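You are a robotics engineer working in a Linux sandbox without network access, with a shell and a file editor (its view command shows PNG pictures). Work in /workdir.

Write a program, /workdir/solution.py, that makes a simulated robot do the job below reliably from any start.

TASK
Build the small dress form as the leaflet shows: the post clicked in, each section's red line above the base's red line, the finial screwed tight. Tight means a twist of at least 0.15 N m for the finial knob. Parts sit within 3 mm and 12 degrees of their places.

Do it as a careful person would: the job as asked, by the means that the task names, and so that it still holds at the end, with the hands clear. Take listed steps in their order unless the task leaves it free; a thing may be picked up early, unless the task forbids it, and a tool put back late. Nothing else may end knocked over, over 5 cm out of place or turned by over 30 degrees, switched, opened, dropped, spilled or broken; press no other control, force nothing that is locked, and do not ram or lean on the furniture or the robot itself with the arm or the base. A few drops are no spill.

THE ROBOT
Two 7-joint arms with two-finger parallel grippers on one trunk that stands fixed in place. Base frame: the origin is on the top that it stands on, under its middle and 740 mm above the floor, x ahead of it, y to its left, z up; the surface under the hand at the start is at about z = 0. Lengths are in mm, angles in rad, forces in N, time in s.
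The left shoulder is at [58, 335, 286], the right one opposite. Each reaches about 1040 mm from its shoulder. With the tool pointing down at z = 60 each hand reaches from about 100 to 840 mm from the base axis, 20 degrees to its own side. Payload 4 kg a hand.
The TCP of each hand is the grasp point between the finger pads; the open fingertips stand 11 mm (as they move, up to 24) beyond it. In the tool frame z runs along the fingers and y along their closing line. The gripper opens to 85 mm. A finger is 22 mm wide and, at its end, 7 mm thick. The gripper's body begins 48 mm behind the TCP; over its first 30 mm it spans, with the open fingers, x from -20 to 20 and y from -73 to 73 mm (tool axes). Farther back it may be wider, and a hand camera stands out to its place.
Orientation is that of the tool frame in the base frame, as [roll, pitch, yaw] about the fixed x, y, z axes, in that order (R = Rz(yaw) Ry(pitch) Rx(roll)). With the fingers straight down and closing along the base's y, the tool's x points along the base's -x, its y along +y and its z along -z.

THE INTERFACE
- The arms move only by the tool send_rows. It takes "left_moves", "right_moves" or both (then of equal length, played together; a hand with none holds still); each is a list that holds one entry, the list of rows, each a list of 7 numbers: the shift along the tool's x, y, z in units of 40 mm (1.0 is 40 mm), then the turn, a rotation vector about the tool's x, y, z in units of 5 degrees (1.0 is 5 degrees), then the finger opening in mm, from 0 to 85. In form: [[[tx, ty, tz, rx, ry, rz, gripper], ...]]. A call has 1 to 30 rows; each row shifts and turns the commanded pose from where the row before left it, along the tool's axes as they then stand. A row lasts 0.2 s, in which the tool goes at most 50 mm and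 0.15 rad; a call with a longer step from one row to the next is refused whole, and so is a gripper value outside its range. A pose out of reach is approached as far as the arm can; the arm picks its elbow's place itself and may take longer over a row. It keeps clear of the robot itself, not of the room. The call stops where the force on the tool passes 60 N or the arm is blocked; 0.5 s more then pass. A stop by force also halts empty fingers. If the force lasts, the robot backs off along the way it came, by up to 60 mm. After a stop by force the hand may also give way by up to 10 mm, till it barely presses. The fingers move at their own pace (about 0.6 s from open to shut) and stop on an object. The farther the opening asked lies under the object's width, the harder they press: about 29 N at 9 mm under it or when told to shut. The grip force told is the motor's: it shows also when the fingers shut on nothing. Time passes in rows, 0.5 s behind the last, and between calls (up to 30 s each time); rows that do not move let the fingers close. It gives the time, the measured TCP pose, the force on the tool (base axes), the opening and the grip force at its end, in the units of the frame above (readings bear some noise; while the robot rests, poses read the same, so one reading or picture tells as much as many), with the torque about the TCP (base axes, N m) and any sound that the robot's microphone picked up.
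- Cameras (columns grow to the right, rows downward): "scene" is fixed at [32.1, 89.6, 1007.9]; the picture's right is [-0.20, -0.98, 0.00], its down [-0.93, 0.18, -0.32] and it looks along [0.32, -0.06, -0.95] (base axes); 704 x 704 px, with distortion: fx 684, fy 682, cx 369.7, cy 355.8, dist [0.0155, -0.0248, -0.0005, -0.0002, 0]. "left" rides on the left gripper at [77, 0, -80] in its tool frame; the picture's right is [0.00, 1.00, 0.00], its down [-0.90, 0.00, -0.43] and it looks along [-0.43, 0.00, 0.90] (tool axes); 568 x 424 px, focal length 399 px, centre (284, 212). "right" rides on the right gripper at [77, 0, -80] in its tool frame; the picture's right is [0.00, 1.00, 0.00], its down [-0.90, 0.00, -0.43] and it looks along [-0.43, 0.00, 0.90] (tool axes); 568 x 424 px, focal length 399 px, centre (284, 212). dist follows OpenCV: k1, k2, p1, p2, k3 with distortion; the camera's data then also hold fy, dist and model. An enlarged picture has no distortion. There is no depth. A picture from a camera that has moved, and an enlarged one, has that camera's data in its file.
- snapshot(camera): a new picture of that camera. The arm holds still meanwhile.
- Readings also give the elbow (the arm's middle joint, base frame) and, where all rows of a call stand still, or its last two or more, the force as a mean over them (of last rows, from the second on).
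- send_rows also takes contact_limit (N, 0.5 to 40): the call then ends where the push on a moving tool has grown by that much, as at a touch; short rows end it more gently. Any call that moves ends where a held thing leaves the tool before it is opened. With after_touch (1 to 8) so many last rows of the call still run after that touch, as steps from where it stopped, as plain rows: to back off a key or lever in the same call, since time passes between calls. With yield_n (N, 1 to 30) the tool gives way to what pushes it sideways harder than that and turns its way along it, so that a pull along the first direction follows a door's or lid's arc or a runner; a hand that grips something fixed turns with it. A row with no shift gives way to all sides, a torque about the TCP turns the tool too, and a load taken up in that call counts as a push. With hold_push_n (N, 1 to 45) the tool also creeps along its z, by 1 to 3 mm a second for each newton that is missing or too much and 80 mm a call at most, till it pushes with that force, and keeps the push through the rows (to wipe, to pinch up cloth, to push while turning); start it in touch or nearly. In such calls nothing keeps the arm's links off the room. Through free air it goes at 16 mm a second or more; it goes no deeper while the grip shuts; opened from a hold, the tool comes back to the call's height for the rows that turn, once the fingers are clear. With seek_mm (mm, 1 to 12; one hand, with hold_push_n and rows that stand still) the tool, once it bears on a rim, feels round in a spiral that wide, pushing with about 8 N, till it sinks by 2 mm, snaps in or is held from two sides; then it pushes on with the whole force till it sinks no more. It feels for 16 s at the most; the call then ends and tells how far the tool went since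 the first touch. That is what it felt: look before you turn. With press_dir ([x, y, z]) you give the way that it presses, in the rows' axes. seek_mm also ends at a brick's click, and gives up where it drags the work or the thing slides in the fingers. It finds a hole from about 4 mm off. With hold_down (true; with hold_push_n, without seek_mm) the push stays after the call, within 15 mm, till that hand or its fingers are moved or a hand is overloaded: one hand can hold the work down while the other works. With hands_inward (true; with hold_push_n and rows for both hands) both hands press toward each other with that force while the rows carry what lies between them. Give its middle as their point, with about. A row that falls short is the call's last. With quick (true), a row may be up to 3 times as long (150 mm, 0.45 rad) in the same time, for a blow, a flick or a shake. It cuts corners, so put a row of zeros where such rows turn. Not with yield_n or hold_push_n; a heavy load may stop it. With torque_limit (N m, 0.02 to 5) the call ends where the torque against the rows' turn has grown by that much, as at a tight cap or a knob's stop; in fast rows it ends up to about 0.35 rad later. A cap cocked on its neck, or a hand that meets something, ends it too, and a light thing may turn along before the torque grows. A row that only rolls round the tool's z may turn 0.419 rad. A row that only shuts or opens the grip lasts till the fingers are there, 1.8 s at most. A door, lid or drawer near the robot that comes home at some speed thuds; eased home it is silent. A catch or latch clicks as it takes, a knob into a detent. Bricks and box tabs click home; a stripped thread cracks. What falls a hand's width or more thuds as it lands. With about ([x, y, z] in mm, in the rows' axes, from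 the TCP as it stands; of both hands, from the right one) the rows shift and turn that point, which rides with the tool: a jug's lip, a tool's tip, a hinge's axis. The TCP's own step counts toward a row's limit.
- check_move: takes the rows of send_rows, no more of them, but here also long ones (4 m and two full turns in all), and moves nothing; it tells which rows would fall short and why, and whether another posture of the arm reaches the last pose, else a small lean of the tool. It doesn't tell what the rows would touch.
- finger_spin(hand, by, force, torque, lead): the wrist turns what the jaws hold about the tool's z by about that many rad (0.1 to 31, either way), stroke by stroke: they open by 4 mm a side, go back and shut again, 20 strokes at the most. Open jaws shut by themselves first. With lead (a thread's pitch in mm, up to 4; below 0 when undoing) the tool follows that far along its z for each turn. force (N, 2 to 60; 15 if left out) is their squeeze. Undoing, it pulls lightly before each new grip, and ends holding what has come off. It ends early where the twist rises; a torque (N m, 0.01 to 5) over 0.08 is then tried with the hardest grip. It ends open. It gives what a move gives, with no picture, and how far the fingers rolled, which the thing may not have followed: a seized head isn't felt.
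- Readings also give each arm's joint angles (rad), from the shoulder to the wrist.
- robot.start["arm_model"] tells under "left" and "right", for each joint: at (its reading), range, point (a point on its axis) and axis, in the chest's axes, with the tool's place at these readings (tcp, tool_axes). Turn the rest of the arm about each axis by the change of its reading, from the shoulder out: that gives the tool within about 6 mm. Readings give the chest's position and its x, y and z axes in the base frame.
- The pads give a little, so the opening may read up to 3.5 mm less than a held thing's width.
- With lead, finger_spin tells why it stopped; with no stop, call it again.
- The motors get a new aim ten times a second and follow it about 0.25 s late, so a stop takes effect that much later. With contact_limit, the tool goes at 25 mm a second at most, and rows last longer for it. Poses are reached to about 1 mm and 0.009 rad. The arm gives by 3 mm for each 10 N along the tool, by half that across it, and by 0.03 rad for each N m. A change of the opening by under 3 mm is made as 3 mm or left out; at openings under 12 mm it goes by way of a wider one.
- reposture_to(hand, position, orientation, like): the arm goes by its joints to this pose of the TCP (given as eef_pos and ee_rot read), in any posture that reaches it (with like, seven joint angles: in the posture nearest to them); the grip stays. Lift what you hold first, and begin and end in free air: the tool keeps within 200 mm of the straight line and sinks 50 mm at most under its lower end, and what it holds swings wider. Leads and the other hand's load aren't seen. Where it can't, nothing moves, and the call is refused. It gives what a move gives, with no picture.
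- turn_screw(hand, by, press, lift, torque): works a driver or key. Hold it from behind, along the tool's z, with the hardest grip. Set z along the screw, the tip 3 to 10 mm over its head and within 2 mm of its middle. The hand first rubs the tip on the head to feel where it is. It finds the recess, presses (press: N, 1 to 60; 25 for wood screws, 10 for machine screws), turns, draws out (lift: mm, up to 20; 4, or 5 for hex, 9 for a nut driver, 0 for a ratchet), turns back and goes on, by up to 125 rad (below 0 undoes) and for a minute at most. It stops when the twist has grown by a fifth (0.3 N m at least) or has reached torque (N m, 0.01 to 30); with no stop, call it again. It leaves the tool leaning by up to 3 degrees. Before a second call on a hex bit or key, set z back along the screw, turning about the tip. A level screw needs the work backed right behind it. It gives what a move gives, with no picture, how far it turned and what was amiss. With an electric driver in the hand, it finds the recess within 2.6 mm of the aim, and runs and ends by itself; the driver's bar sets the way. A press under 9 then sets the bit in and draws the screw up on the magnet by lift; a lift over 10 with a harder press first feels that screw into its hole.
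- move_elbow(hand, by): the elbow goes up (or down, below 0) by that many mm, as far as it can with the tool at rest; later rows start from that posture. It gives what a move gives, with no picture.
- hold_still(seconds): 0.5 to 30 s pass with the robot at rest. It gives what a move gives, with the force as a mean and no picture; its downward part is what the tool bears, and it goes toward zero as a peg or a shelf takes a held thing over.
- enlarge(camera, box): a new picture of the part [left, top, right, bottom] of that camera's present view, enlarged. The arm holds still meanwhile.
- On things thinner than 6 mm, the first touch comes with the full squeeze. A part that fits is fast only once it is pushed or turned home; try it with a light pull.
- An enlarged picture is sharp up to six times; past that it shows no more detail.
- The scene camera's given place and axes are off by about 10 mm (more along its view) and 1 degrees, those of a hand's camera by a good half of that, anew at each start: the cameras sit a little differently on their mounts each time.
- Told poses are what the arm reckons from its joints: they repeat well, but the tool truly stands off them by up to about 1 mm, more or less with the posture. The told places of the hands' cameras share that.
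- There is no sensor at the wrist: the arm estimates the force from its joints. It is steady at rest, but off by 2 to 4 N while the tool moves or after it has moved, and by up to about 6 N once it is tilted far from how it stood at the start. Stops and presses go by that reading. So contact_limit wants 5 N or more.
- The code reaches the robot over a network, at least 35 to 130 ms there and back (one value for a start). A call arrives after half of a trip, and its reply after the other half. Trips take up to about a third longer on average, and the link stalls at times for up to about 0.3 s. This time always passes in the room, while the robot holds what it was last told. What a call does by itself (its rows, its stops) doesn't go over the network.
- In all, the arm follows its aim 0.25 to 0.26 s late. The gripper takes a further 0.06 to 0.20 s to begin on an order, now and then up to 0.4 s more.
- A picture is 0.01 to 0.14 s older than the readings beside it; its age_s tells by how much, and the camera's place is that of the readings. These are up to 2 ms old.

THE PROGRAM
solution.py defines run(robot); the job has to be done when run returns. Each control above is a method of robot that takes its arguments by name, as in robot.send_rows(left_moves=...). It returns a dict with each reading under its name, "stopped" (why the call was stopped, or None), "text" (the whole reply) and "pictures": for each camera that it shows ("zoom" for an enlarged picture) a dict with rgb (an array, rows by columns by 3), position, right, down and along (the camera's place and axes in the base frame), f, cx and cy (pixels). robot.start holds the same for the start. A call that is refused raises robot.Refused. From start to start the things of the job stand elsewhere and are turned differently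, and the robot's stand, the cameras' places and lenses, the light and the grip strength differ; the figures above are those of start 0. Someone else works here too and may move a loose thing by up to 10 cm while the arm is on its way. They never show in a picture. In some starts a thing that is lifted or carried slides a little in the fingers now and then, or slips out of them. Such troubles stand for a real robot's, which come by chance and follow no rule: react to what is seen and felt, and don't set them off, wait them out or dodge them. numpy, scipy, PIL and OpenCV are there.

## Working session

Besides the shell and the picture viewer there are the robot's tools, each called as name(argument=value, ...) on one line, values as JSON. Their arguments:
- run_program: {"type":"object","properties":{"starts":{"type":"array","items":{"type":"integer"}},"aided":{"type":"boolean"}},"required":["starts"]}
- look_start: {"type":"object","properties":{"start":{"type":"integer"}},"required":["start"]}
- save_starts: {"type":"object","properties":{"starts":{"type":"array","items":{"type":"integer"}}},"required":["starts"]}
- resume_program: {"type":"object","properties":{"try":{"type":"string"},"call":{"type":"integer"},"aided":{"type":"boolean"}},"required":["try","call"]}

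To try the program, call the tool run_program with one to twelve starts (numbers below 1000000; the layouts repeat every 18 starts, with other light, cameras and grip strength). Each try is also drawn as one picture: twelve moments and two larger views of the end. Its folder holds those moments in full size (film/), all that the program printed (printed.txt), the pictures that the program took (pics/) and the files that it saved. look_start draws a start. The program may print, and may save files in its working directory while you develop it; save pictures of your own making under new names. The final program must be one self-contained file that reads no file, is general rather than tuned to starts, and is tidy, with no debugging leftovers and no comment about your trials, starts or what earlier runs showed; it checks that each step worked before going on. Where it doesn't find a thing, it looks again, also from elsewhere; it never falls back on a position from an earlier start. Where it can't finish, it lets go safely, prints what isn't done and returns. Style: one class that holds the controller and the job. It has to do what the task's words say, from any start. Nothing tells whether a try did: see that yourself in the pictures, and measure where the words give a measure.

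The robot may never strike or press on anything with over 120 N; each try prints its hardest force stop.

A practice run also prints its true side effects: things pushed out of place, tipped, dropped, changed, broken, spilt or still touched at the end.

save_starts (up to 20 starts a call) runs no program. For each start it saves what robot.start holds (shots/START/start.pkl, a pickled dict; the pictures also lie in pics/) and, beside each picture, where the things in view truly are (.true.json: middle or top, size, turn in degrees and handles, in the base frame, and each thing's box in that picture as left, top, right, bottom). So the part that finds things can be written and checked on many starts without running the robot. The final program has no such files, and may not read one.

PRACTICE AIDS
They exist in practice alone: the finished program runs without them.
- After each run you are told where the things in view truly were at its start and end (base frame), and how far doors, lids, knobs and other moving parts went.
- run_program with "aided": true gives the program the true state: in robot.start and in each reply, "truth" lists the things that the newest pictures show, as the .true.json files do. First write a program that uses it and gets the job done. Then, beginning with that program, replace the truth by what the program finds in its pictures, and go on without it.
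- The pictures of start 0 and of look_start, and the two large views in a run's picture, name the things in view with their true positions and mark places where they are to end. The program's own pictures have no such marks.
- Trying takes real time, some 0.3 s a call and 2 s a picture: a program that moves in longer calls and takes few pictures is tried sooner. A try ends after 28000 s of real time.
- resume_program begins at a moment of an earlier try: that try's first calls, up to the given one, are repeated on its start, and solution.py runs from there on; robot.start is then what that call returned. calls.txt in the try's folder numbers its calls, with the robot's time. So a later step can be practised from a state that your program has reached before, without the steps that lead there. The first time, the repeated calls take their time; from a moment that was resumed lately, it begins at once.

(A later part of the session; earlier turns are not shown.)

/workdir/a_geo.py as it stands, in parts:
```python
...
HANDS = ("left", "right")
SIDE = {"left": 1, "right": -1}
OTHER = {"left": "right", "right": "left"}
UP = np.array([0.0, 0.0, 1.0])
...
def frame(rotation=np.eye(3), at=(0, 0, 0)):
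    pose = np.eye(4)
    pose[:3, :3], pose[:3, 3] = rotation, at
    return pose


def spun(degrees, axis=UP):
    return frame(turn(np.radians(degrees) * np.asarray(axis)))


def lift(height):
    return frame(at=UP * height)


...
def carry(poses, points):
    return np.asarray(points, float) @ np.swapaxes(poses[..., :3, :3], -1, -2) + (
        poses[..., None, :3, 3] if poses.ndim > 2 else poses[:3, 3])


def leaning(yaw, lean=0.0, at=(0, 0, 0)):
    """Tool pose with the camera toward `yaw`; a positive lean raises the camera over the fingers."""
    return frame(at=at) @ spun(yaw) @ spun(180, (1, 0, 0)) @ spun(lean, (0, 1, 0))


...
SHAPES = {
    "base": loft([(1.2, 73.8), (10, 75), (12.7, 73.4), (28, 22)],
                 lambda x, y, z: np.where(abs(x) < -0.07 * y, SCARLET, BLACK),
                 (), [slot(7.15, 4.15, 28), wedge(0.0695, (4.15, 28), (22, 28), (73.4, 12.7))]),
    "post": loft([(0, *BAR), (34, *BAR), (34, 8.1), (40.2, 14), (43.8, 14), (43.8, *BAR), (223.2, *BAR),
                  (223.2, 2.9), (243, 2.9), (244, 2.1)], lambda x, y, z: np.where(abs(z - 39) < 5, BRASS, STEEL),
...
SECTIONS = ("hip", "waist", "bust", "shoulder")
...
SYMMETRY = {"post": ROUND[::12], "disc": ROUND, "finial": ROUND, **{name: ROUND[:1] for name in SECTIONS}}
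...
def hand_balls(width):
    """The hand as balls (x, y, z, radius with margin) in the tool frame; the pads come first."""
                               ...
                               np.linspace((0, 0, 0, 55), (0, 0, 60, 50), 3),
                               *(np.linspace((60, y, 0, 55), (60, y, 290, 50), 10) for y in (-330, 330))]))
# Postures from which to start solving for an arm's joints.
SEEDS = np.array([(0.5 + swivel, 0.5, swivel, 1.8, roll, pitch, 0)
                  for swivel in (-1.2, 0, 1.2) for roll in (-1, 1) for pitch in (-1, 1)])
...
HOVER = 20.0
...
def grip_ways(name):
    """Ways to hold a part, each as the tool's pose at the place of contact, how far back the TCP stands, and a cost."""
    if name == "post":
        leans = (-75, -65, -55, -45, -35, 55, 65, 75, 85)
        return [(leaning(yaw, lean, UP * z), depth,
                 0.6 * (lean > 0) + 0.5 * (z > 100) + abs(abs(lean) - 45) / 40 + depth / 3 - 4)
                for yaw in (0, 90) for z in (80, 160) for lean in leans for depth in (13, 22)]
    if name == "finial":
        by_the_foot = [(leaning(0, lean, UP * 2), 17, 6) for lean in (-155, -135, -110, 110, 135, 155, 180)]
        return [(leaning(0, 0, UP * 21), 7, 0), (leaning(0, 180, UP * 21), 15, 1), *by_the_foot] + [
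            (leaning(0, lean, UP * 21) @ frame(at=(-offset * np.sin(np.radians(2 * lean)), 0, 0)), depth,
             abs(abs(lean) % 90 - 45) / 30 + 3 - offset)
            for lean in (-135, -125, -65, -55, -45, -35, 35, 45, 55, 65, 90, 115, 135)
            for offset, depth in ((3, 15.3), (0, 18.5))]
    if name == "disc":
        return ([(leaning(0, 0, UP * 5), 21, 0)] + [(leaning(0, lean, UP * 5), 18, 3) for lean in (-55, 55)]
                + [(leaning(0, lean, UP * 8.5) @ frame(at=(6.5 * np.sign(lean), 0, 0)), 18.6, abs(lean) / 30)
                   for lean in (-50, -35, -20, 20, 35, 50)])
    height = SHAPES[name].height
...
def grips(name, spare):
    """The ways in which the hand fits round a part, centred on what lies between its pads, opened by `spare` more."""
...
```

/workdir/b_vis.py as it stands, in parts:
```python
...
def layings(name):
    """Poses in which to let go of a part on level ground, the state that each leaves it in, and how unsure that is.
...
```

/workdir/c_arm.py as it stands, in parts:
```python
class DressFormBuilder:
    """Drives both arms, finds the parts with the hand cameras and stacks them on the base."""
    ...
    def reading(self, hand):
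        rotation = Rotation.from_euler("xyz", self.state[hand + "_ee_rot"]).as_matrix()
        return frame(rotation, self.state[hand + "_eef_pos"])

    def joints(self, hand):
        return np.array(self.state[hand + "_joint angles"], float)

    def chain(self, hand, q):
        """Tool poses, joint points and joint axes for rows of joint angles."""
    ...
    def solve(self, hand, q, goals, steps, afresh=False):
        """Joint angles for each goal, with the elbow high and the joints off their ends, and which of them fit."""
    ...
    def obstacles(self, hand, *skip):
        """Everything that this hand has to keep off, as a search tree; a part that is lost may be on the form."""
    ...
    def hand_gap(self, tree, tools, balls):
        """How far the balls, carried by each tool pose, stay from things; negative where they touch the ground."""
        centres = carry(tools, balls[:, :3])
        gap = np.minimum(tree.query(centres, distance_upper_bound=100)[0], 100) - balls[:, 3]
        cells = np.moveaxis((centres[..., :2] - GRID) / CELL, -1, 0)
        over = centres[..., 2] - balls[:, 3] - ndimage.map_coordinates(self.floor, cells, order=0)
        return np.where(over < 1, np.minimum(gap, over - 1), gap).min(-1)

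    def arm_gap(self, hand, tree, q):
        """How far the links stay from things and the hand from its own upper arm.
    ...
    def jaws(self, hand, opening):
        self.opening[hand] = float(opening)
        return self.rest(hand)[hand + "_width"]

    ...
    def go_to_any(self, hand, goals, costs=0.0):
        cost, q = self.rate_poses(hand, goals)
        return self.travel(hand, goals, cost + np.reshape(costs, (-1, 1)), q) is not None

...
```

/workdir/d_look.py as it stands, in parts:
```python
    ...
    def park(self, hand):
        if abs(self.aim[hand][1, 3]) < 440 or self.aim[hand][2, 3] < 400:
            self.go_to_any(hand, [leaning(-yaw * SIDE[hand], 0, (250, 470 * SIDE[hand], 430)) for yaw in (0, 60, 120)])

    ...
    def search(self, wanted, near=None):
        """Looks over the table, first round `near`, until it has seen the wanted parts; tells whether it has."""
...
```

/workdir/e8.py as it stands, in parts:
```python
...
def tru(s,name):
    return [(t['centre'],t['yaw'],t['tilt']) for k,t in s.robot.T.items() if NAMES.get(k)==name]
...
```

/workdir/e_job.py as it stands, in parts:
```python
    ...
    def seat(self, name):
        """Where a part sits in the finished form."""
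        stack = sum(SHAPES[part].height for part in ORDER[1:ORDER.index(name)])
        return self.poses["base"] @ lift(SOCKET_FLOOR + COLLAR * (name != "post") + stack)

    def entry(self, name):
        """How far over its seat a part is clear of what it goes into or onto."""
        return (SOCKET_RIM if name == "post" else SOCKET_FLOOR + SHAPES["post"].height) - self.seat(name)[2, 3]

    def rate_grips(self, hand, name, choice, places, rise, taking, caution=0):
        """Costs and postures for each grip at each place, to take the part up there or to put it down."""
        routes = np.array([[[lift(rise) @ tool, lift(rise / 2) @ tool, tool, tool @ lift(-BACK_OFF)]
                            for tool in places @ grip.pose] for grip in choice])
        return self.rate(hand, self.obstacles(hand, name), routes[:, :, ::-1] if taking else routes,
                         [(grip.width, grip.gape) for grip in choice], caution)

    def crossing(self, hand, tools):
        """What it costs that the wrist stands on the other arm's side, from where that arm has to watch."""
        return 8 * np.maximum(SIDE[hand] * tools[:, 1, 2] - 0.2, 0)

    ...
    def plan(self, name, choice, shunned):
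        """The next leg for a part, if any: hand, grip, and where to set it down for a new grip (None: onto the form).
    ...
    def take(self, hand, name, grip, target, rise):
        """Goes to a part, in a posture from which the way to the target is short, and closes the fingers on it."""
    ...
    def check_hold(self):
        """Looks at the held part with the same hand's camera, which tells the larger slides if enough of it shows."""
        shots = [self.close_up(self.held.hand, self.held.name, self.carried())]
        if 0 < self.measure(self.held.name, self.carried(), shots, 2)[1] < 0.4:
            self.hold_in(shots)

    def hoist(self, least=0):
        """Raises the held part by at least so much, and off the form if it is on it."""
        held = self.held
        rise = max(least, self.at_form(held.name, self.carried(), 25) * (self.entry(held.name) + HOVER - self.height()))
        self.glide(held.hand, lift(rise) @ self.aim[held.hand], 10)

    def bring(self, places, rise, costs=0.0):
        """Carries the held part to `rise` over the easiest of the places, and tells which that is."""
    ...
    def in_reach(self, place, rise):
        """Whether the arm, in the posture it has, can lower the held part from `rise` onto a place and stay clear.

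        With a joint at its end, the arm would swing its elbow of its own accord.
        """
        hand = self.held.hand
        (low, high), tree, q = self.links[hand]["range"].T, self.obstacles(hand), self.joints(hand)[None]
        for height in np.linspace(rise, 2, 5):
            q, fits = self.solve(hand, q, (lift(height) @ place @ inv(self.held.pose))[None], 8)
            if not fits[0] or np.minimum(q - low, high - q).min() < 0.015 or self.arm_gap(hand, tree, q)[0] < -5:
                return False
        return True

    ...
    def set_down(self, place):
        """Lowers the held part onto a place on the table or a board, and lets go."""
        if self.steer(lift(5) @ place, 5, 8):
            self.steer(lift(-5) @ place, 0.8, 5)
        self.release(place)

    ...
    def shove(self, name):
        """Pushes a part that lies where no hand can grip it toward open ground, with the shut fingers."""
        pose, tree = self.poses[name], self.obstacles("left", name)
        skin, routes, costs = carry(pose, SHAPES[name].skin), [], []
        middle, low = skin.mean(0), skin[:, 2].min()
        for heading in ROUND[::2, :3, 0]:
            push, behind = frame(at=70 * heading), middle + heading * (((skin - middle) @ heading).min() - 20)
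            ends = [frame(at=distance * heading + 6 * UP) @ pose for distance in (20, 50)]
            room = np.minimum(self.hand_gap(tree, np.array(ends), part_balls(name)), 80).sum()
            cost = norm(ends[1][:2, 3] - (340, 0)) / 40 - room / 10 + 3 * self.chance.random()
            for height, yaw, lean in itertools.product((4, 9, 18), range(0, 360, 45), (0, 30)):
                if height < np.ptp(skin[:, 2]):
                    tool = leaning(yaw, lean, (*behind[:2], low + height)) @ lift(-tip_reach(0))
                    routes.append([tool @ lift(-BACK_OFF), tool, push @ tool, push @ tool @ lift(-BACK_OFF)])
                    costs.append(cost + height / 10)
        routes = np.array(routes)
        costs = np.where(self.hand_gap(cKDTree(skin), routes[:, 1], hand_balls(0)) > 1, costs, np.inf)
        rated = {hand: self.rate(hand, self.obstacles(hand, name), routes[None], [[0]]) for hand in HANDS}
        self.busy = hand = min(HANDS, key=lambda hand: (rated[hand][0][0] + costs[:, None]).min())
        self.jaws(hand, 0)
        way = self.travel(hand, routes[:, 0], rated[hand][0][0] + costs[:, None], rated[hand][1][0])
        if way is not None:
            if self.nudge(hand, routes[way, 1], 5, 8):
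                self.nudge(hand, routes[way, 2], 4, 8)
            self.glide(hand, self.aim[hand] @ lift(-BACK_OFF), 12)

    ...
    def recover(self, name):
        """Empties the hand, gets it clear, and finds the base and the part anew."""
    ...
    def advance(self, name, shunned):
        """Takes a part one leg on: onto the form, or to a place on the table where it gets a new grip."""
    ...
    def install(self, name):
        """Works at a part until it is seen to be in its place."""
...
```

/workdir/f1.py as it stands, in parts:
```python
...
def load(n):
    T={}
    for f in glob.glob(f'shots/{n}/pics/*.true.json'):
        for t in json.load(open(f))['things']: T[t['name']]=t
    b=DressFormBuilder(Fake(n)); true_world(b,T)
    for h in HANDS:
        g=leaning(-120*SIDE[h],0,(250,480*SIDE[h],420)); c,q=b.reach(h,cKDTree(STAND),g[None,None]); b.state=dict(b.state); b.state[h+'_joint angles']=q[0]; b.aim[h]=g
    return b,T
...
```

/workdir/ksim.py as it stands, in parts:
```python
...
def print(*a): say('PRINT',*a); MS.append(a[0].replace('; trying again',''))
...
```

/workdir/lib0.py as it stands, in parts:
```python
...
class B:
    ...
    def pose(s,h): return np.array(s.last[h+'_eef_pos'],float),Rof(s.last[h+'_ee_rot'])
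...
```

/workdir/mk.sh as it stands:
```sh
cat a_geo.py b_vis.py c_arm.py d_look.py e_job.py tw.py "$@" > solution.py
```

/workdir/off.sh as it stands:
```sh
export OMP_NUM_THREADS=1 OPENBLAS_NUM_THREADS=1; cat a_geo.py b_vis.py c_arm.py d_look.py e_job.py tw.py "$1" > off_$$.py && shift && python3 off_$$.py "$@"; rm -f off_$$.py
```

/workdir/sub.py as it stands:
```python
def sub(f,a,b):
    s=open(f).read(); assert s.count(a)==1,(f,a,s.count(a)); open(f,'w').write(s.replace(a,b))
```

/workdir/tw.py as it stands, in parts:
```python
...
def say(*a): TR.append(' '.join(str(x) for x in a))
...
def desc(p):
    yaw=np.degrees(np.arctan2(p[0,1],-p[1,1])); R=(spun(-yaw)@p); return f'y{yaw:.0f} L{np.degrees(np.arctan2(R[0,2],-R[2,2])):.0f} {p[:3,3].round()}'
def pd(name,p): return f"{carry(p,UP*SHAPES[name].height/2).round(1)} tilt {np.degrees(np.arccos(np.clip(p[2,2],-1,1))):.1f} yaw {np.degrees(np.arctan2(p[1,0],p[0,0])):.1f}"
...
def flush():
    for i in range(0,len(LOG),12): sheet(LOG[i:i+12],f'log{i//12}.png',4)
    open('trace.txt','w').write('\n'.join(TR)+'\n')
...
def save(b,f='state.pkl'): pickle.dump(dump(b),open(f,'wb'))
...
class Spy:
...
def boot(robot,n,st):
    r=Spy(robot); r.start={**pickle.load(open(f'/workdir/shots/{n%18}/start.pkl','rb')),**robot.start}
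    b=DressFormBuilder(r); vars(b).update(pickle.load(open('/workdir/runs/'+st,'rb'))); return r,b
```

View /workdir/v/x.png

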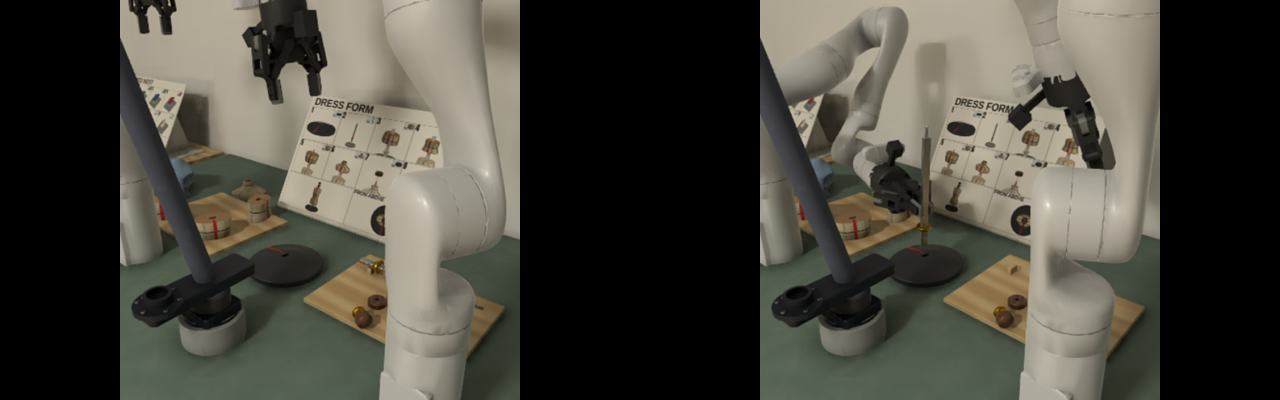

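```bash
cd /workdir && grep -B12 "leant" runs/033_start8/trace.txt | grep "plan\|leant\|take\|click" | cut -c1-160; for d in runs/0{44,49,55,59,64}_*; do grep -A3 "install post" $d/trace.txt | grep "plan left" | sed "s|^|$d |"; done
cat > f65.py <<'E'
class R:
    Refused=Exception
    start=pickle.load(open('/workdir/shots/8/start.pkl','rb'))
def setup(f):
    b=DressFormBuilder(Spy(R)); vars(b).update(pickle.load(open('/workdir/runs/'+f,'rb'))); b.held=None
    for h in HANDS:
        g=leaning(0,0,(250,470*SIDE[h],430)); q,f=b.solve(h,SEEDS,np.repeat(g[None],len(SEEDS),0),25,True)
        b.state={**b.state,h+'_joint angles':q[f][0].tolist()}; b.aim[h]=g
    return b
if __name__=='__main__':
  for f in ('064_start170','059_start134','064_start167','064_start165'):
    b=setup(f+'/state_post.pkl'); name='post'; b.current=name; ch=grips(name,18); print(f)
    for h in HANDS:
        t=b.rate_grips(h,name,ch,b.poses[name]@SYMMETRY[name],60,True)[0].min((1,2)); p=b.rate_grips(h,name,ch,b.seat(name)@SYMMETRY[name],b.entry(name)+HOVER,False,3)[0].min((1,2))
        for g,a,c in zip(ch,t,p):
            if np.isfinite(a+c): print('  ',h,desc(g.pose),round(g.cost,1),round(a,1),round(c,1),'sum',round(a+c+g.cost+b.crossing(h,b.seat(name)@SYMMETRY[name]@g.pose).min(),1))
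E
sh off.sh f65.py
```

```text
     ! 539 1184.7 reposture_to ['the right upper arm leant on something, up to 21 N', 'stopped (right hand): the arm was blocked; the commanded pose is now the 
runs/044_start62   plan left y90 L85 [ -0. -13.  81.] w 13.6 32 None
runs/049_start80   plan left y90 L85 [ -0. -13.  81.] w 13.6 32 None
runs/055_start62   plan left y90 L85 [ -0. -13.  81.] w 13.6 32 None
runs/059_start134   plan left y90 L85 [ -0. -13.  81.] w 13.6 32 None
runs/059_start152   plan left y90 L-75 [ 0. 21. 86.] w 13.6 32 [307.1 376.2  20.3] tilt 92.0 yaw 150.0
runs/064_start170   plan left y90 L85 [ -0. -13.  81.] w 13.6 32 None
064_start170
   left y90 L85 [ -0. -13.  81.] 1.9 0.4 4.2 sum 6.6
   left y90 L85 [ -0. -22.  82.] 4.9 0.4 4.3 sum 9.6
059_start134
   left y90 L85 [ -0. -13.  81.] 1.9 0.4 4.5 sum 6.8
064_start167
   right y90 L-45 [ 0.  9. 89.] 0.3 1.2 0.8 sum 2.3
   right y90 L-45 [ 0. 16. 96.] 3.3 1.0 1.0 sum 5.4
   right y90 L-35 [ 0.  7. 91.] 0.6 1.8 0.4 sum 2.7
   right y90 L-35 [ 0. 13. 98.] 3.6 1.8 0.4 sum 5.8
064_start165
   right y90 L-55 [ 0. 11. 87.] 0.6 1.8 1.1 sum 3.4
   right y90 L-55 [ 0. 18. 93.] 3.6 1.5 1.2 sum 6.3
   right y90 L-45 [ 0.  9. 89.] 0.3 1.5 0.4 sum 2.2
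   right y90 L-45 [ 0. 16. 96.] 3.3 1.3 0.4 sum 5.0
   right y90 L-35 [ 0.  7. 91.] 0.6 1.9 0.4 sum 2.8
   right y90 L-35 [ 0. 13. 98.] 3.6 1.9 0.4 sum 5.9
   right y90 L55 [ -0. -11.  87.] 1.2 1.7 1.7 sum 4.6
   right y90 L55 [ -0. -18.  93.] 4.2 1.5 1.9 sum 7.6
   right y90 L-45 [  0.   9. 169.] 0.8 1.0 0.8 sum 2.6
   right y90 L-45 [  0.  16. 176.] 3.8 0.8 0.9 sum 5.6
```

```bash
cd /workdir && python3 - <<'E'
s=open('f65.py').read().split("if __name__")[0]
open('f65.py','w').write(s+'''
b=setup('064_start170/state_post.pkl'); g=[g for g in grips('post',18) if desc(g.pose).startswith('y90 L85') and abs(g.pose[2,3]-81)<.5 and abs(g.pose[1,3]+13)<1][0]
held=frame(at=(-.45,6.9,1))  
for S in SYMMETRY['post']:
  for tilt in (0,-4.7,4.7):
    tool=b.seat('post')@S@g.pose@spun(tilt,(0,1,0))
    if tool[1,2]>0: continue
    print(tilt,desc(tool))
    for n in SECTIONS:
        t=cKDTree(carry(b.poses[n],SHAPES[n].skin)); print('  ',n,[(z,round(t.query(carry(tool,(0,0,z)))[0])) for z in range(-130,-350,-30)])
    print('   room',[(z,round(cKDTree(b.room).query(carry(tool,(0,0,z)))[0]),round(carry(tool,(0,0,z))[2])) for z in range(-130,-350,-30)])
q=b.joints('left')[None]; T,P,A=b.chain('left',q); print(carry(inv(T[0]),P[0,4:]))
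''')
E
sh off.sh f65.py; grep "hold_in post" runs/0{44_start62,49_start80,55_start62,59_start134}/trace.txt | cut -c1-170
```

```text
0 y-105 L85 [219.  68.  91.]
   hip [(-130, 224), (-160, 199), (-190, 176), (-220, 155), (-250, 137), (-280, 123), (-310, 114), (-340, 111)]
   waist [(-130, 88), (-160, 73), (-190, 64), (-220, 64), (-250, 75), (-280, 92), (-310, 112), (-340, 134)]
   bust [(-130, 73), (-160, 65), (-190, 65), (-220, 73), (-250, 89), (-280, 109), (-310, 133), (-340, 158)]
   shoulder [(-130, 245), (-160, 219), (-190, 195), (-220, 173), (-250, 152), (-280, 136), (-310, 124), (-340, 117)]
   room [(-130, 191, 102), (-160, 185, 105), (-190, 179, 108), (-220, 173, 110), (-250, 167, 113), (-280, 166, 116), (-310, 161, 118), (-340, 135, 121)]
-4.7 y-105 L80 [219.  68.  91.]
   hip [(-130, 228), (-160, 205), (-190, 183), (-220, 164), (-250, 148), (-280, 137), (-310, 131), (-340, 130)]
   waist [(-130, 96), (-160, 83), (-190, 78), (-220, 80), (-250, 91), (-280, 107), (-310, 126), (-340, 148)]
   bust [(-130, 82), (-160, 76), (-190, 78), (-220, 87), (-250, 102), (-280, 122), (-310, 145), (-340, 170)]
   shoulder [(-130, 248), (-160, 224), (-190, 202), (-220, 181), (-250, 163), (-280, 150), (-310, 140), (-340, 136)]
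   room [(-130, 196, 113), (-160, 191, 118), (-190, 186, 123), (-220, 181, 128), (-250, 177, 133), (-280, 176, 138), (-310, 172, 143), (-340, 146, 148)]
4.7 y-105 L90 [219.  68.  91.]
   hip [(-130, 221), (-160, 196), (-190, 171), (-220, 148), (-250, 128), (-280, 112), (-310, 100), (-340, 96)]
   waist [(-130, 82), (-160, 63), (-190, 52), (-220, 49), (-250, 61), (-280, 78), (-310, 100), (-340, 124)]
   bust [(-130, 66), (-160, 54), (-190, 52), (-220, 59), (-250, 76), (-280, 98), (-310, 122), (-340, 149)]
   shoulder [(-130, 241), (-160, 216), (-190, 190), (-220, 167), (-250, 144), (-280, 126), (-310, 110), (-340, 99)]
   room [(-130, 186, 92), (-160, 179, 92), (-190, 171, 92), (-220, 164, 92), (-250, 158, 92), (-280, 156, 93), (-310, 154, 93), (-340, 126, 93)]
[[-103.     12.49 -288.77]
 [   0.1    -0.19 -309.5 ]
 [   0.07    0.01 -142.  ]]
runs/044_start62/trace.txt:    fit 3 hold_in post 1 0.00 [  0.37   6.1   -2.16 -10.88   0.85  -0.13] [ 296.  -188.3   79.9] tilt 100.5 yaw 178.9
runs/044_start62/trace.txt:    fit 5 hold_in post 1 0.00 [ 0.11  0.82  0.83  0.96 -0.1  -0.07] [ 296.  -188.9   79.4] tilt 99.5 yaw 179.0
runs/044_start62/trace.txt:    fit 14 hold_in post 1 0.00 [  0.5    5.71  -1.73 -10.63   0.9   -0.32] [ 295.6 -190.3   79.5] tilt 100.3 yaw 179.3
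runs/044_start62/trace.txt:    fit 16 hold_in post 1 0.00 [-0.   -0.34 -0.07  0.68 -0.02 -0.03] [ 295.5 -190.3   79.7] tilt 99.6 yaw 179.3
runs/044_start62/trace.txt:    fit 31 hold_in post 1 0.84 [ 0.82  1.94 -1.06 -0.44  0.35  0.17] [ 294.2 -191.    86.4] tilt 90.8 yaw 180.0
runs/044_start62/trace.txt:    fit 34 hold_in post 2 0.71 [-0.63 -2.07  2.31  0.6  -0.09  2.44] [216.   57.5 172.3] tilt 0.6 yaw 167.4
runs/049_start80/trace.txt:    fit 5 hold_in post 2 0.67 [ 0.04  1.34 -0.09 -0.58  0.28  1.49] [215.1  52.7 169.9] tilt 0.6 yaw 167.0
runs/055_start62/trace.txt:    fit 5 hold_in post 2 0.72 [ 0.3   0.88  0.35 -0.99 -0.46  0.51] [214.2  54.1 170.3] tilt 1.1 yaw 165.6
runs/059_start134/trace.txt:    fit 5 hold_in post 2 0.71 [ 0.99  1.31 -0.86 -0.9  -0.04  1.22] [213.7  53.5 169.1] tilt 0.9 yaw 166.5
```

```bash
cd /workdir && cat > ed12.py <<'E'
from sub import sub
sub('a_geo.py','''        leans = (-75, -65, -55, -45, -35, 55, 65, 75, 85)
        return [(leaning(yaw, lean, UP * z), depth,
''','''        leans = (-75, -65, -55, -45, -35, 55, 65, 75, 85)
        # A flat hand grips higher up, to keep its wrist off what lies on the table.
        return [(leaning(yaw, lean, UP * max(z, abs(lean) + 15)), depth,
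''')
sub('a_geo.py','''        return [(leaning(0, 0, UP * 21), 7, 0), (leaning(0, 180, UP * 21), 15, 1), *by_the_foot] + [
''','''        by_the_ends = [(lift(17) @ spun(roll, (1, 0, 0)) @ leaning(0), 18, 6) for roll in (-90, 90)]
        return [(leaning(0, 0, UP * 21), 7, 0), (leaning(0, 180, UP * 21), 15, 1), *by_the_foot, *by_the_ends] + [
''')
sub('a_geo.py','''                               *(np.linspace((60, y, 0, 55), (60, y, 290, 50), 10) for y in (-330, 330))]))''',
'''                               *(np.linspace((60, y, 0, 48), (60, y, 290, 54), 25) for y in (-330, 330))]))''')
sub('e_job.py','''        hand = self.held.hand
        (low, high), tree, q = self.links[hand]["range"].T, self.obstacles(hand), self.joints(hand)[None]
        for height in np.linspace(rise, 2, 5):
            q, fits = self.solve(hand, q, (lift(height) @ place @ inv(self.held.pose))[None], 8)
            if not fits[0] or np.minimum(q - low, high - q).min() < 0.015 or self.arm_gap(hand, tree, q)[0] < -5:
''','''        hand, body = self.held.hand, hand_balls(0)[hand_balls(0)[:, 2] < -100]
        (low, high), tree, q = self.links[hand]["range"].T, self.obstacles(hand), self.joints(hand)[None]
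        for height in np.linspace(rise, 2, 5):
            tool = lift(height) @ place @ inv(self.held.pose)
            q, fits = self.solve(hand, q, tool[None], 8)
            gap = min(self.arm_gap(hand, tree, q)[0], self.hand_gap(tree, tool, body))
            if not fits[0] or np.minimum(q - low, high - q).min() < 0.015 or gap < -5:
''')
sub('e_job.py','itertools.product((4, 9, 18), range(0, 360, 45), (0, 30))','itertools.product((4, 9, 13, 18), range(0, 360, 45), (0, 30, 50, 65))')
sub('e_job.py','costs.append(cost + height / 10)','costs.append(cost + height / 10 + lean / 30)')
E
python3 ed12.py && python3 - <<'E'
s=open('f65.py').read().split("\nb=setup")[0]
open('f65.py','w').write(s)
open('f66.py','w').write(s+'''
import sys
b=setup('064_start176/state.pkl'); N='finial'; b.current=N
def shove_ok(b,name):
    got=[]
    b.jaws=lambda *a:0
    def tr(hand,goals,cost,q):
        i=np.unravel_index(cost.argmin(),cost.shape)[0]; got.append((hand,int(np.isfinite(cost).any(1).sum()),round(float(cost.min()),1),desc(goals[i])))
    b.travel=tr; t0=time.process_time(); b.shove(name); return got,round(time.process_time()-t0,1)
def grip_ok(b,name):
    return [[(h,[desc(ch[i].pose) for i in np.flatnonzero(np.isfinite(b.rate_grips(h,name,ch,b.poses[name]@SYMMETRY[name],60,True)[0].min((1,2))))][:3]) for h in HANDS] for ch in (grips(name,18),grips(name,9))]
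if len(sys.argv)<2:
    print([(desc(g.pose),round(g.width,1)) for g in grips(N,18) if g.width>30])
    print(pd(N,b.poses[N]),grip_ok(b,N),shove_ok(b,N))
    t0=time.process_time(); leg=b.plan(N,grips(N,18),[]); print(leg and (leg[0],desc(grips(N,18)[leg[1]].pose),pd(N,leg[2])),time.process_time()-t0)
    b=setup('062_start129/state.pkl'); b.extent=np.array([615,757.]); b.current=N; b.poses[N]=pickle.load(open('runs/059_start129/state.pkl','rb'))['poses'][N]
    print(pd(N,b.poses[N]),grip_ok(b,N),shove_ok(b,N))
    for f in ('064_start170','059_start134'):
        b=setup(f+'/state_post.pkl'); b.current='post'; leg=b.plan('post',grips('post',18),[]); print(f,leg[0],desc(grips('post',18)[leg[1]].pose),leg[2] is None)
else:
  for name in ('finial','disc'):
    b.current=name; b.poses.pop('finial',None)
    L,S=layings(name)[:2]; L=L[np.unique(S,return_index=True)[1]]; L=L[:1] if name=='disc' else L[[0,1,4,13,16,19]]
    for ang in (-100,-50,0,50,100):
        out=[]
        for l in L:
            d=spun(ang)[:3,0]; c=np.array([60,-330,0.]); p=frame(at=c+d*70)@spun(ang)@l
            for _ in range(3): p=frame(at=d*(46.2-norm((carry(p,SHAPES[name].skin)-c)[:,:2],axis=1).min()))@p
            b.poses[name]=p; g=grip_ok(b,name); ok=any(x for s in g for _,x in s)
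            out.append(f"{np.degrees(np.arccos(l[2,2].clip(-1,1))):.0f}/{np.degrees(np.arctan2(l[1,2],l[0,2])):.0f}{'+' if ok else ' shove '+str(shove_ok(b,name)[0][0][1])}")
        print(name,ang,' | '.join(out),flush=True)
''')
E
timeout 560 sh off.sh f66.py > o1.txt 2>&1 & timeout 560 sh off.sh f66.py all > o2.txt 2>&1; wait; cat o1.txt o2.txt
```

```text
[('y0 L0 [ 0. 18. 17.]', np.float64(34.0)), ('y0 L0 [  0. -18.  17.]', np.float64(34.0))]
[  94.2 -379.2   13.5] tilt 92.6 yaw -53.0 [[('left', []), ('right', ['y0 L0 [ 0. 18. 17.]', 'y0 L0 [  0. -18.  17.]'])], [('left', []), ('right', ['y0 L0 [ 0. 18. 17.]', 'y0 L0 [  0. -18.  17.]'])]] ([('right', 42, 13.9, 'y135 L50 [ 112. -449.   69.]')], 3.5)
('right', 'y0 L0 [ 0. 18. 17.]', '[ 268.  -421.6   22.4] tilt 82.0 yaw -4.6') 23.584167755000003
[ 121.7 -332.7   17.2] tilt 158.2 yaw 35.8 [[('left', ['y0 L-155 [  7.  -0. -13.]', 'y0 L155 [ -7.  -0. -13.]']), ('right', ['y0 L-155 [  7.  -0. -13.]', 'y0 L-135 [ 12.  -0. -10.]', 'y0 L155 [ -7.  -0. -13.]'])], [('left', ['y0 L-155 [  7.  -0. -13.]', 'y0 L-135 [ 12.  -0. -10.]', 'y0 L155 [ -7.  -0. -13.]']), ('right', ['y0 L-155 [  7.  -0. -13.]', 'y0 L-135 [ 12.  -0. -10.]', 'y0 L155 [ -7.  -0. -13.]'])]] ([('right', 8, 15.8, 'y180 L50 [ 177. -363.   78.]')], 5.0)
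064_start170 left y90 L85 [ -0. -22. 102.] True
059_start134 left y90 L85 [ -0. -22. 102.] True
finial -100 0/0+ | 82/-90 shove 30 | 82/-0+ | 142/-90+ | 142/-0 shove 36 | 142/90+
finial -50 0/0+ | 82/-90 shove 36 | 82/-0+ | 142/-90+ | 142/-0 shove 52 | 142/90+
finial 0 0/0+ | 82/-90+ | 82/-0+ | 142/-90+ | 142/-0+ | 142/90+
finial 50 0/0+ | 82/-90+ | 82/-0+ | 142/-90+ | 142/-0+ | 142/90+
finial 100 0/0+ | 82/-90 shove 1 | 82/-0+ | 142/-90+ | 142/-0+ | 142/90+
disc -100 0/0+
disc -50 0/0+
disc 0 0/0+
disc 50 0/0+
disc 100 0/0+
```

```bash
cd /workdir && cat f65.py > f67.py && cat >> f67.py <<'E'
for f in ('064_start170','059_start134','059_start152','055_start62'):
    b=setup(f+'/state_post.pkl'); name='post'; b.current=name; print(f)
    if not hasattr(b,'extent'): b.extent=np.array([900,900.])
    for z in (80,88,94,100,160):
      for lean in (75,85):
        ch=[SimpleNamespace(pose=leaning(90,lean,UP*z)@lift(-d),width=13.6,gape=31.6) for d in (13,22)]
        h='left'; t=b.rate_grips(h,name,ch,b.poses[name]@SYMMETRY[name],60,True)[0].min((1,2)); p=b.rate_grips(h,name,ch,b.seat(name)@SYMMETRY[name],b.entry(name)+HOVER,False,3)[0].min((1,2))
        gap=[round(float(b.hand_gap(b.obstacles(h,name),b.poses[name]@SYMMETRY[name]@ch[0].pose,hand_balls(w)).max()),1) for w in (14,32)]
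        print('  ',z,lean,t.round(1),p.round(1),gap)
print([desc(g.pose) for g in grips('post',18) if 'L85' in desc(g.pose)])
E
sh off.sh f67.py
```

```text
064_start170
   80 75 [0.7 0.6] [inf inf] [23.9, 26.6]
   80 85 [0.4 0.4] [4.2 4.3] [29.0, 30.9]
   88 75 [0.7 0.7] [inf inf] [18.9, 22.1]
   88 85 [0.4 0.4] [5.3 3.1] [22.6, 23.1]
   94 75 [0.7 0.7] [inf inf] [15.9, 16.6]
   94 85 [0.4 0.4] [4.6 4.4] [16.7, 17.3]
   100 75 [0.8 0.8] [inf inf] [10.5, 11.5]
   100 85 [0.5 0.5] [inf 4.1] [10.8, 11.6]
   160 75 [3.4 4.1] [inf inf] [22.5, 25.4]
   160 85 [0.8 0.7] [inf inf] [26.2, 26.9]
059_start134
   80 75 [0.6 0.6] [inf inf] [23.9, 26.6]
   80 85 [0.4 0.4] [4.5 inf] [29.0, 30.9]
   88 75 [0.7 0.7] [inf inf] [18.9, 22.1]
   88 85 [0.4 0.4] [5.4 3.2] [22.6, 23.1]
   94 75 [0.7 0.7] [inf inf] [15.9, 16.6]
   94 85 [0.4 0.4] [5.2 4.5] [16.7, 17.3]
   100 75 [0.8 0.8] [inf inf] [10.5, 11.5]
   100 85 [0.5 0.5] [inf 4.1] [10.8, 11.6]
   160 75 [3.2 3.9] [inf inf] [22.5, 25.4]
   160 85 [0.8 0.7] [inf inf] [26.3, 26.9]
059_start152
   80 75 [0.7 0.6] [inf inf] [23.9, 26.6]
   80 85 [0.4 0.4] [inf inf] [29.0, 30.9]
   88 75 [0.7 0.7] [inf inf] [18.9, 22.1]
   88 85 [0.4 0.4] [5.9 inf] [22.6, 23.1]
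   94 75 [0.7 0.7] [inf inf] [15.9, 16.6]
   94 85 [0.5 0.4] [inf 4.8] [16.7, 17.3]
   100 75 [0.8 0.8] [inf inf] [10.5, 11.5]
   100 85 [0.5 0.5] [inf inf] [10.8, 11.6]
   160 75 [3.7 4.4] [inf inf] [22.5, 25.4]
   160 85 [0.8 0.7] [inf inf] [26.3, 26.9]
055_start62
   80 75 [0.6 0.6] [inf inf] [23.9, 26.6]
   80 85 [0.4 0.4] [4.3 4.3] [29.0, 30.9]
   88 75 [0.7 0.7] [inf inf] [18.9, 22.1]
   88 85 [0.4 0.4] [5.2 3.1] [22.6, 23.1]
   94 75 [0.7 0.7] [inf inf] [15.9, 16.6]
   94 85 [0.4 0.4] [4.6 4.4] [16.7, 17.3]
   100 75 [0.8 0.8] [inf inf] [10.5, 11.5]
   100 85 [0.5 0.5] [inf 4.1] [10.8, 11.6]
   160 75 [3.3 4. ] [inf inf] [22.5, 25.4]
   160 85 [0.8 0.7] [inf inf] [26.2, 26.8]
['y0 L85 [-13.   0. 101.]', 'y0 L85 [-22.  -0. 102.]', 'y0 L85 [-13.  -0. 161.]', 'y0 L85 [-22.  -0. 162.]', 'y90 L85 [ -0. -13. 101.]', 'y90 L85 [ -0. -22. 102.]', 'y90 L85 [ -0. -13. 161.]', 'y90 L85 [ -0. -22. 162.]']
```

```bash
cd /workdir && python3 - <<'E'
from sub import sub
sub('a_geo.py','UP * max(z, abs(lean) + 15)), depth,','UP * (z + 8 * (lean > 80))), depth,')
E
cat > p5.py <<'E'
def unwall(b):
    far=b.room[(b.room[:,2]>500)&(b.room[:,1]>0),0].max(); side=b.room[(b.room[:,2]>500)&(b.room[:,0]<100),1][0]
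    b.room=b.room[(np.abs(b.room[:,0]-far)>1e-6)&(np.abs(b.room[:,1]-side)>1e-6)]
def stage(b,ang,yaw):
    N='finial'; c=np.array([60,-330,0.]); d=spun(ang)[:3,0]
    ends=[g for g in grips(N,18) if g.width>30]
    c0=b.rate_grips('right',N,ends,b.poses[N]@SYMMETRY[N],60,True)[0].min((1,2)); say('ends',c0)
    lie=frame(at=c+d*63+UP*13.4)@spun(ang+yaw)@spun(90,(0,1,0))@lift(-21)
    for g in ends:
        (cost,),_=b.rate_grips('right',N,[g],lie@SYMMETRY[N],60,False); say('put',cost.min(1).round(1))
    b.take('right',N,ends[int(np.argmin(c0))],lie,60); b.hoist(60); b.check_hold(); place=b.bring(lie@SYMMETRY[N],60); b.check_hold(); b.set_down(place)
    b.park('right'); b.last_seen=b.poses.pop(N); b.search([N],b.last_seen[:3,3]); say('STAGED',tru(b,N))
def run(robot):
    import traceback
    r,b=boot(robot,129,'059_start129/state.pkl'); unwall(b)
    b.aim={h:b.reading(h) for h in HANDS}; b.opening={h:(85.0 if b.state[h+'_width']>40 else 0.0) for h in HANDS}
    t0=time.process_time(); N='finial'
    try:
        b.last_seen=b.poses.pop(N); b.busy='right'; b.search([N],b.last_seen[:3,3])
        b.advance(N,[]); stage(b,-55,90)
        b.advance(N,[]); say('AFTER ENDS',tru(b,N))
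        if abs(b.poses[N][2,2])<.5:
            stage(b,-70,-90); b.shove(N); b.recover(N); say('AFTER SHOVE',tru(b,N))
        b.install(N); say('DONE',b.built,b.extent)
        for h in HANDS: b.park(h)
    except Exception: say(traceback.format_exc())
    finally: say('END calls',r.n,'t',r.t,'cpu',round(time.process_time()-t0),b.built,AUD['min']); save(b); flush()
E
sh mk.sh e8.py au.py p5.py
```

```text
(no output)
```

resume_program(try="059_start129", call=707, aided=true)

```text
start 129: the program ran to its end; ended at 1843 s after 150 calls; force stops 0; side effects: form finial is still touched; picture: runs/065_start129/film.png
truly, at the start (base frame, mm): dress form base middle [221.0, -95.0, 14.0], turned 166.0 degrees; hip section middle [214.0, 281.0, 32.0], turned -2.0 degrees; waist section middle [316.0, 118.0, 32.0], turned -99.0 degrees; bust section middle [201.0, 90.0, 30.0], turned -25.0 degrees; shoulder section middle [351.0, 247.0, 33.0], turned 17.0 degrees; neck disc middle [212.0, -306.0, 14.0], turned 145.0 degrees; form post middle [275.0, -344.0, 27.0], turned 1.0 degrees; finial knob middle [171.0, -444.0, 22.0], turned 145.0 degrees; dress form leaflet middle [484.0, -108.0, 133.0], turned -88.0 degrees; torso parts board middle [252.0, 160.0, 5.0], turned -90.0 degrees; post parts board middle [230.0, -345.0, 14.0], turned -89.0 degrees; blue sample shorts middle [249.0, 443.0, 31.0], its own corners (two of the hem, then the upper outer ends) [[208.0, 403.0, 1.0], [335.0, 431.0, 2.0], [300.0, 480.0, 2.0], [164.0, 490.0, 1.0]], the middle of its top edge [253.0, 551.0, 4.0], 23% lying open
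truly, at the end (base frame, mm): dress form base middle [221.0, -95.0, 14.0], turned 166.0 degrees; hip section middle [220.0, -96.0, 77.0], turned 168.0 degrees; waist section middle [221.0, -96.0, 122.0], turned 168.0 degrees; bust section middle [222.0, -93.0, 165.0], turned 168.0 degrees; shoulder section middle [221.0, -94.0, 210.0], turned 169.0 degrees; neck disc middle [221.0, -94.0, 239.0], turned -131.0 degrees; form post middle [221.0, -95.0, 132.0], turned -12.0 degrees; finial knob middle [105.0, -391.0, 74.0], turned 127.0 degrees; post parts board middle [230.0, -344.0, 14.0], turned -89.0 degrees; blue sample shorts middle [249.0, 443.0, 31.0], its own corners (two of the hem, then the upper outer ends) [[208.0, 403.0, 1.0], [335.0, 431.0, 2.0], [300.0, 480.0, 2.0], [164.0, 490.0, 1.0]], the middle of its top edge [253.0, 551.0, 4.0], 23% lying open
```

```bash
cd /workdir; grep -v "^    fit\|   -> \|survey" runs/065_start129/trace.txt | cut -c1-210 | sed -n 1,110p
```

```text
[0 t0] search ['finial'] [ 128. -333.   33.]
    BASE 1 [221.0, -95.0, 14.0]
    rec finial 3 0.74 [  98.2 -602.1   16.6] tilt 142.1 yaw 171.1
  plan right y0 L135 [-13.  -0.  12.] w 26.7 45 [ 171.2 -242.6   22.5] tilt 82.0 yaw 120.0
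[12 t1620] take right finial . . 60
    jaws 0 26.4 26.6
[29 t1672] bring . 60
    carry len 381 chord 356 z [86. 95.] max 95 joints 3.5
[37 t1683] set_down .
    steer True [ 179.61 -257.19   25.09] [ 0.  0. -0.] [-0.6, -0.2, -1.4]
     ! 39 1689.6 send_rows ['stopped in row 12 (right hand): contact']
     ! 41 1692.4 send_rows ['stopped in row 6 (right hand): contact']
    steer False [ 179.61 -257.19   15.09] [ 0.  -0.   2.6] [-0.7, 0.4, -0.7]
    release [ 179.61 -257.19   17.67] [-0.7, 0.4, -0.7]
[43 t1696] search ['finial'] [ 180. -257.   20.]
    way right 12 0 5 0.2
    rec finial 3 0.79 [ 174.6 -241.9   22.5] tilt 78.5 yaw 28.5
ends [1.65 1.45]
put [inf inf inf inf inf inf inf inf inf 2.4 inf inf inf inf inf inf inf inf inf inf inf inf inf inf]
put [inf inf inf inf inf inf inf inf inf inf inf inf inf inf inf inf inf inf inf inf inf 1.3 inf inf]
[57 t1720] take right finial . . 60
    jaws 0 34.0 26.8
[73 t1743] bring . 60
    carry len 194 chord 172 z [97. 86.] max 97 joints 1.9
     ! 77 1750.0 send_rows ["right hand out of reach, approached as far as the arm can: row 3 (row 3: the arm would meet the robot's body; short by 3.0 mm and 0.035 rad)"]
     ! refused reposture_to it found no way there; nothing moved
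    carry len 22 chord 22 z [85. 86.] max 86 joints 0.3
     ! 79 1751.2 send_rows ["right hand out of reach, approached as far as the arm can: row 1 (row 1: the arm would meet the robot's body; short by 7.0 mm and 0.052 rad)"]
     ! refused reposture_to it found no way there; nothing moved
    carry len 42 chord 22 z [86. 86.] max 94 joints 1.5
     ! 83 1755.1 send_rows ["right hand out of reach, approached as far as the arm can: row 3 (row 3: the arm would meet the robot's body; short by 5.0 mm and 0.035 rad)"]
     ! refused reposture_to it found no way there; nothing moved
    carry len 135 chord 12 z [89. 86.] max 105 joints 4.4
     ! 94 1772.7 send_rows ["right hand out of reach, approached as far as the arm can: row 5 (row 5: the arm would meet the robot's body; short by 3.0 mm and 0.07 rad)"]
     ! refused reposture_to it found no way there; nothing moved
     ! 97 1774.8 send_rows ["right hand out of reach, approached as far as the arm can: row 2 (row 2: the arm would meet the robot's body; short by 3.0 mm and 0.07 rad)"]
     ! refused reposture_to it found no way there; nothing moved
    carry len 6 chord 6 z [87. 86.] max 87 joints 0.3
     ! 99 1776.0 send_rows ["right hand out of reach, approached as far as the arm can: row 1 (row 1: the arm would meet the robot's body; short by 3.0 mm and 0.07 rad)"]
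     ! refused reposture_to it found no way there; nothing moved
    carry len 6 chord 6 z [87. 86.] max 87 joints 0.4
     ! 101 1777.2 send_rows ["right hand out of reach, approached as far as the arm can: row 1 (row 1: the arm would meet the robot's body; short by 3.0 mm and 0.07 rad)"]
     ! refused reposture_to it found no way there; nothing moved
    carry len 237 chord 6 z [87. 86.] max 129 joints 6.9
     ! 113 1796.1 send_rows ["right hand out of reach, approached as far as the arm can: row 4 (row 4: the arm would meet the robot's body; short by 3.0 mm and 0.052 rad)"]
     ! refused reposture_to it found no way there; nothing moved
     ! 116 1798.2 send_rows ["right hand out of reach, approached as far as the arm can: row 2 (row 2: the arm would meet the robot's body; short by 3.0 mm and 0.052 rad)"]
     ! refused reposture_to it found no way there; nothing moved
    carry len 785 chord 7 z [87. 86.] max 129 joints 14.3
    way right 1 0 5 1.3
     ! 146 1841.4 send_rows ["right hand out of reach, approached as far as the arm can: row 3 (row 3: the arm would meet the robot's body; short by 3.0 mm and 0.052 rad)"]
     ! refused reposture_to it found no way there; nothing moved
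     ! 149 1843.3 send_rows ["right hand out of reach, approached as far as the arm can: row 1 (row 1: the arm would meet the robot's body; short by 3.0 mm and 0.07 rad)"]
     ! refused reposture_to it found no way there; nothing moved
Traceback (most recent call last):
  File "solution.py", line 1945, in run
    b.advance(N,[]); stage(b,-55,90)
                     ~~~~~^^^^^^^^^^
  File "solution.py", line 1936, in stage
    b.take('right',N,ends[int(np.argmin(c0))],lie,60); b.hoist(60); b.check_hold(); place=b.bring(lie@SYMMETRY[N],60); b.check_hold(); b.set_down(place)
                                                                                          ~~~~~~~^^^^^^^^^^^^^^^^^^^^
  File "solution.py", line 1809, in w
    say(f'[{s.robot.n} t{s.robot.t:.0f}]',_n,*map(show,a)); r=_f(s,*a,**k)
                                                              ~~^^^^^^^^^^
  File "solution.py", line 1416, in bring
    raise Mishap("the way on is barred")
<run_path>.Mishap: the way on is barred

END calls 150 t 1843.3 cpu 49 ['post', 'hip', 'waist', 'bust', 'shoulder', 'disc'] {'stand': 191.7, 'arm': 254.7, 'joint': 5.3, 'room': 18.6}
```

```bash
cd /workdir && cat > p6.py <<'E'
def unwall(b):
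    far=b.room[(b.room[:,2]>500)&(b.room[:,1]>0),0].max(); side=b.room[(b.room[:,2]>500)&(b.room[:,0]<100),1][0]
    b.room=b.room[(np.abs(b.room[:,0]-far)>1e-6)&(np.abs(b.room[:,1]-side)>1e-6)]
def run(robot):
    import traceback
    r,b=boot(robot,129,'059_start129/state.pkl'); unwall(b); b.extent=np.array([615,757.]); b.poses['finial']=frame(at=(98,-602,0))
    b.aim={h:b.reading(h) for h in HANDS}; b.opening={h:(85.0 if b.state[h+'_width']>40 else 0.0) for h in HANDS}
    c=np.array([60,-330,0.]); first=True
    try:
      for hand,ang,z in (('right',-55,25),('right',-55,85),('right',0,35),('left',20,35)):
        b.park(OTHER[hand]); d=spun(ang)[:3,0]
        for flip in (1,-1):
          for lean in (0,30,45,55,65):
            if lean==0 and z<80: continue
            for w in ((45,0) if lean==55 else (45,)):
              b.jaws(hand,w)
              g=leaning(ang+180*(flip>0),lean*flip,c+d*140+UP*z)
              if g[:3,2]@d>0.01: g=leaning(ang+180*(flip>0),-lean*flip,c+d*140+UP*z)
              if lean==0: g=frame(at=d*80)@g
              if not b.go_to_any(hand,[g]): say(hand,ang,z,flip,lean,'no way'); continue
              step=b.aim[hand][:3,:3].T@(-d*(3.3+2*(lean==0)))
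              t=robot.check_move(**{hand+'_moves':[[[*(step/40),0,0,0,w]]*30]})['text']
              if first: say(t[:900]); first=False
              m=re.search(r'row (\d+)',t); k=int(m.group(1)) if m else 31
              at=frame(at=-d*norm(step)*(k-1))@b.aim[hand]; B=hand_balls(w); P=carry(at,B[:,:3]); gp=norm((P-c)[:,:2],axis=1)-B[:,3]-46
              say(hand,'ang',ang,'z',z,'cam','up' if b.aim[hand][2,0]>0 else 'down','lean',lean,'w',w,'TCP r',round(norm((at[:3,3]-c)[:2])),'gap',round(gp.min()),B[gp.argmin()].round(),'|',(re.search(r'row \d+: [^;]*',t) or [''])[0][:60])
    except Exception: say(traceback.format_exc())
    finally: flush()
E
sh mk.sh e8.py au.py p6.py
```

```text
(no output)
```

resume_program(try="059_start129", call=707, aided=true)

```text
start 129: the program ran to its end; ended at 1771 s after 102 calls; force stops 0; side effects: none; picture: runs/066_start129/film.png
truly, at the start (base frame, mm): dress form base middle [221.0, -95.0, 14.0], turned 166.0 degrees; hip section middle [214.0, 281.0, 32.0], turned -2.0 degrees; waist section middle [316.0, 118.0, 32.0], turned -99.0 degrees; bust section middle [201.0, 90.0, 30.0], turned -25.0 degrees; shoulder section middle [351.0, 247.0, 33.0], turned 17.0 degrees; neck disc middle [212.0, -306.0, 14.0], turned 145.0 degrees; form post middle [275.0, -344.0, 27.0], turned 1.0 degrees; finial knob middle [171.0, -444.0, 22.0], turned 145.0 degrees; dress form leaflet middle [484.0, -108.0, 133.0], turned -88.0 degrees; torso parts board middle [252.0, 160.0, 5.0], turned -90.0 degrees; post parts board middle [230.0, -345.0, 14.0], turned -89.0 degrees; blue sample shorts middle [249.0, 443.0, 31.0], its own corners (two of the hem, then the upper outer ends) [[208.0, 403.0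, 1.0], [335.0, 431.0, 2.0], [300.0, 480.0, 2.0], [164.0, 490.0, 1.0]], the middle of its top edge [253.0, 551.0, 4.0], 23% lying open
truly, at the end (base frame, mm): dress form base middle [221.0, -95.0, 14.0], turned 166.0 degrees; hip section middle [220.0, -96.0, 77.0], turned 168.0 degrees; waist section middle [221.0, -96.0, 122.0], turned 168.0 degrees; bust section middle [222.0, -93.0, 165.0], turned 168.0 degrees; shoulder section middle [221.0, -94.0, 210.0], turned 169.0 degrees; neck disc middle [221.0, -94.0, 239.0], turned -131.0 degrees; form post middle [221.0, -95.0, 132.0], turned -12.0 degrees; finial knob middle [98.0, -601.0, 16.0], turned -150.0 degrees; post parts board middle [231.0, -345.0, 14.0], turned -89.0 degrees; dress form leaflet middle [484.0, -108.0, 133.0], turned -88.0 degrees; torso parts board middle [252.0, 160.0, 5.0], turned -90.0 degrees
```

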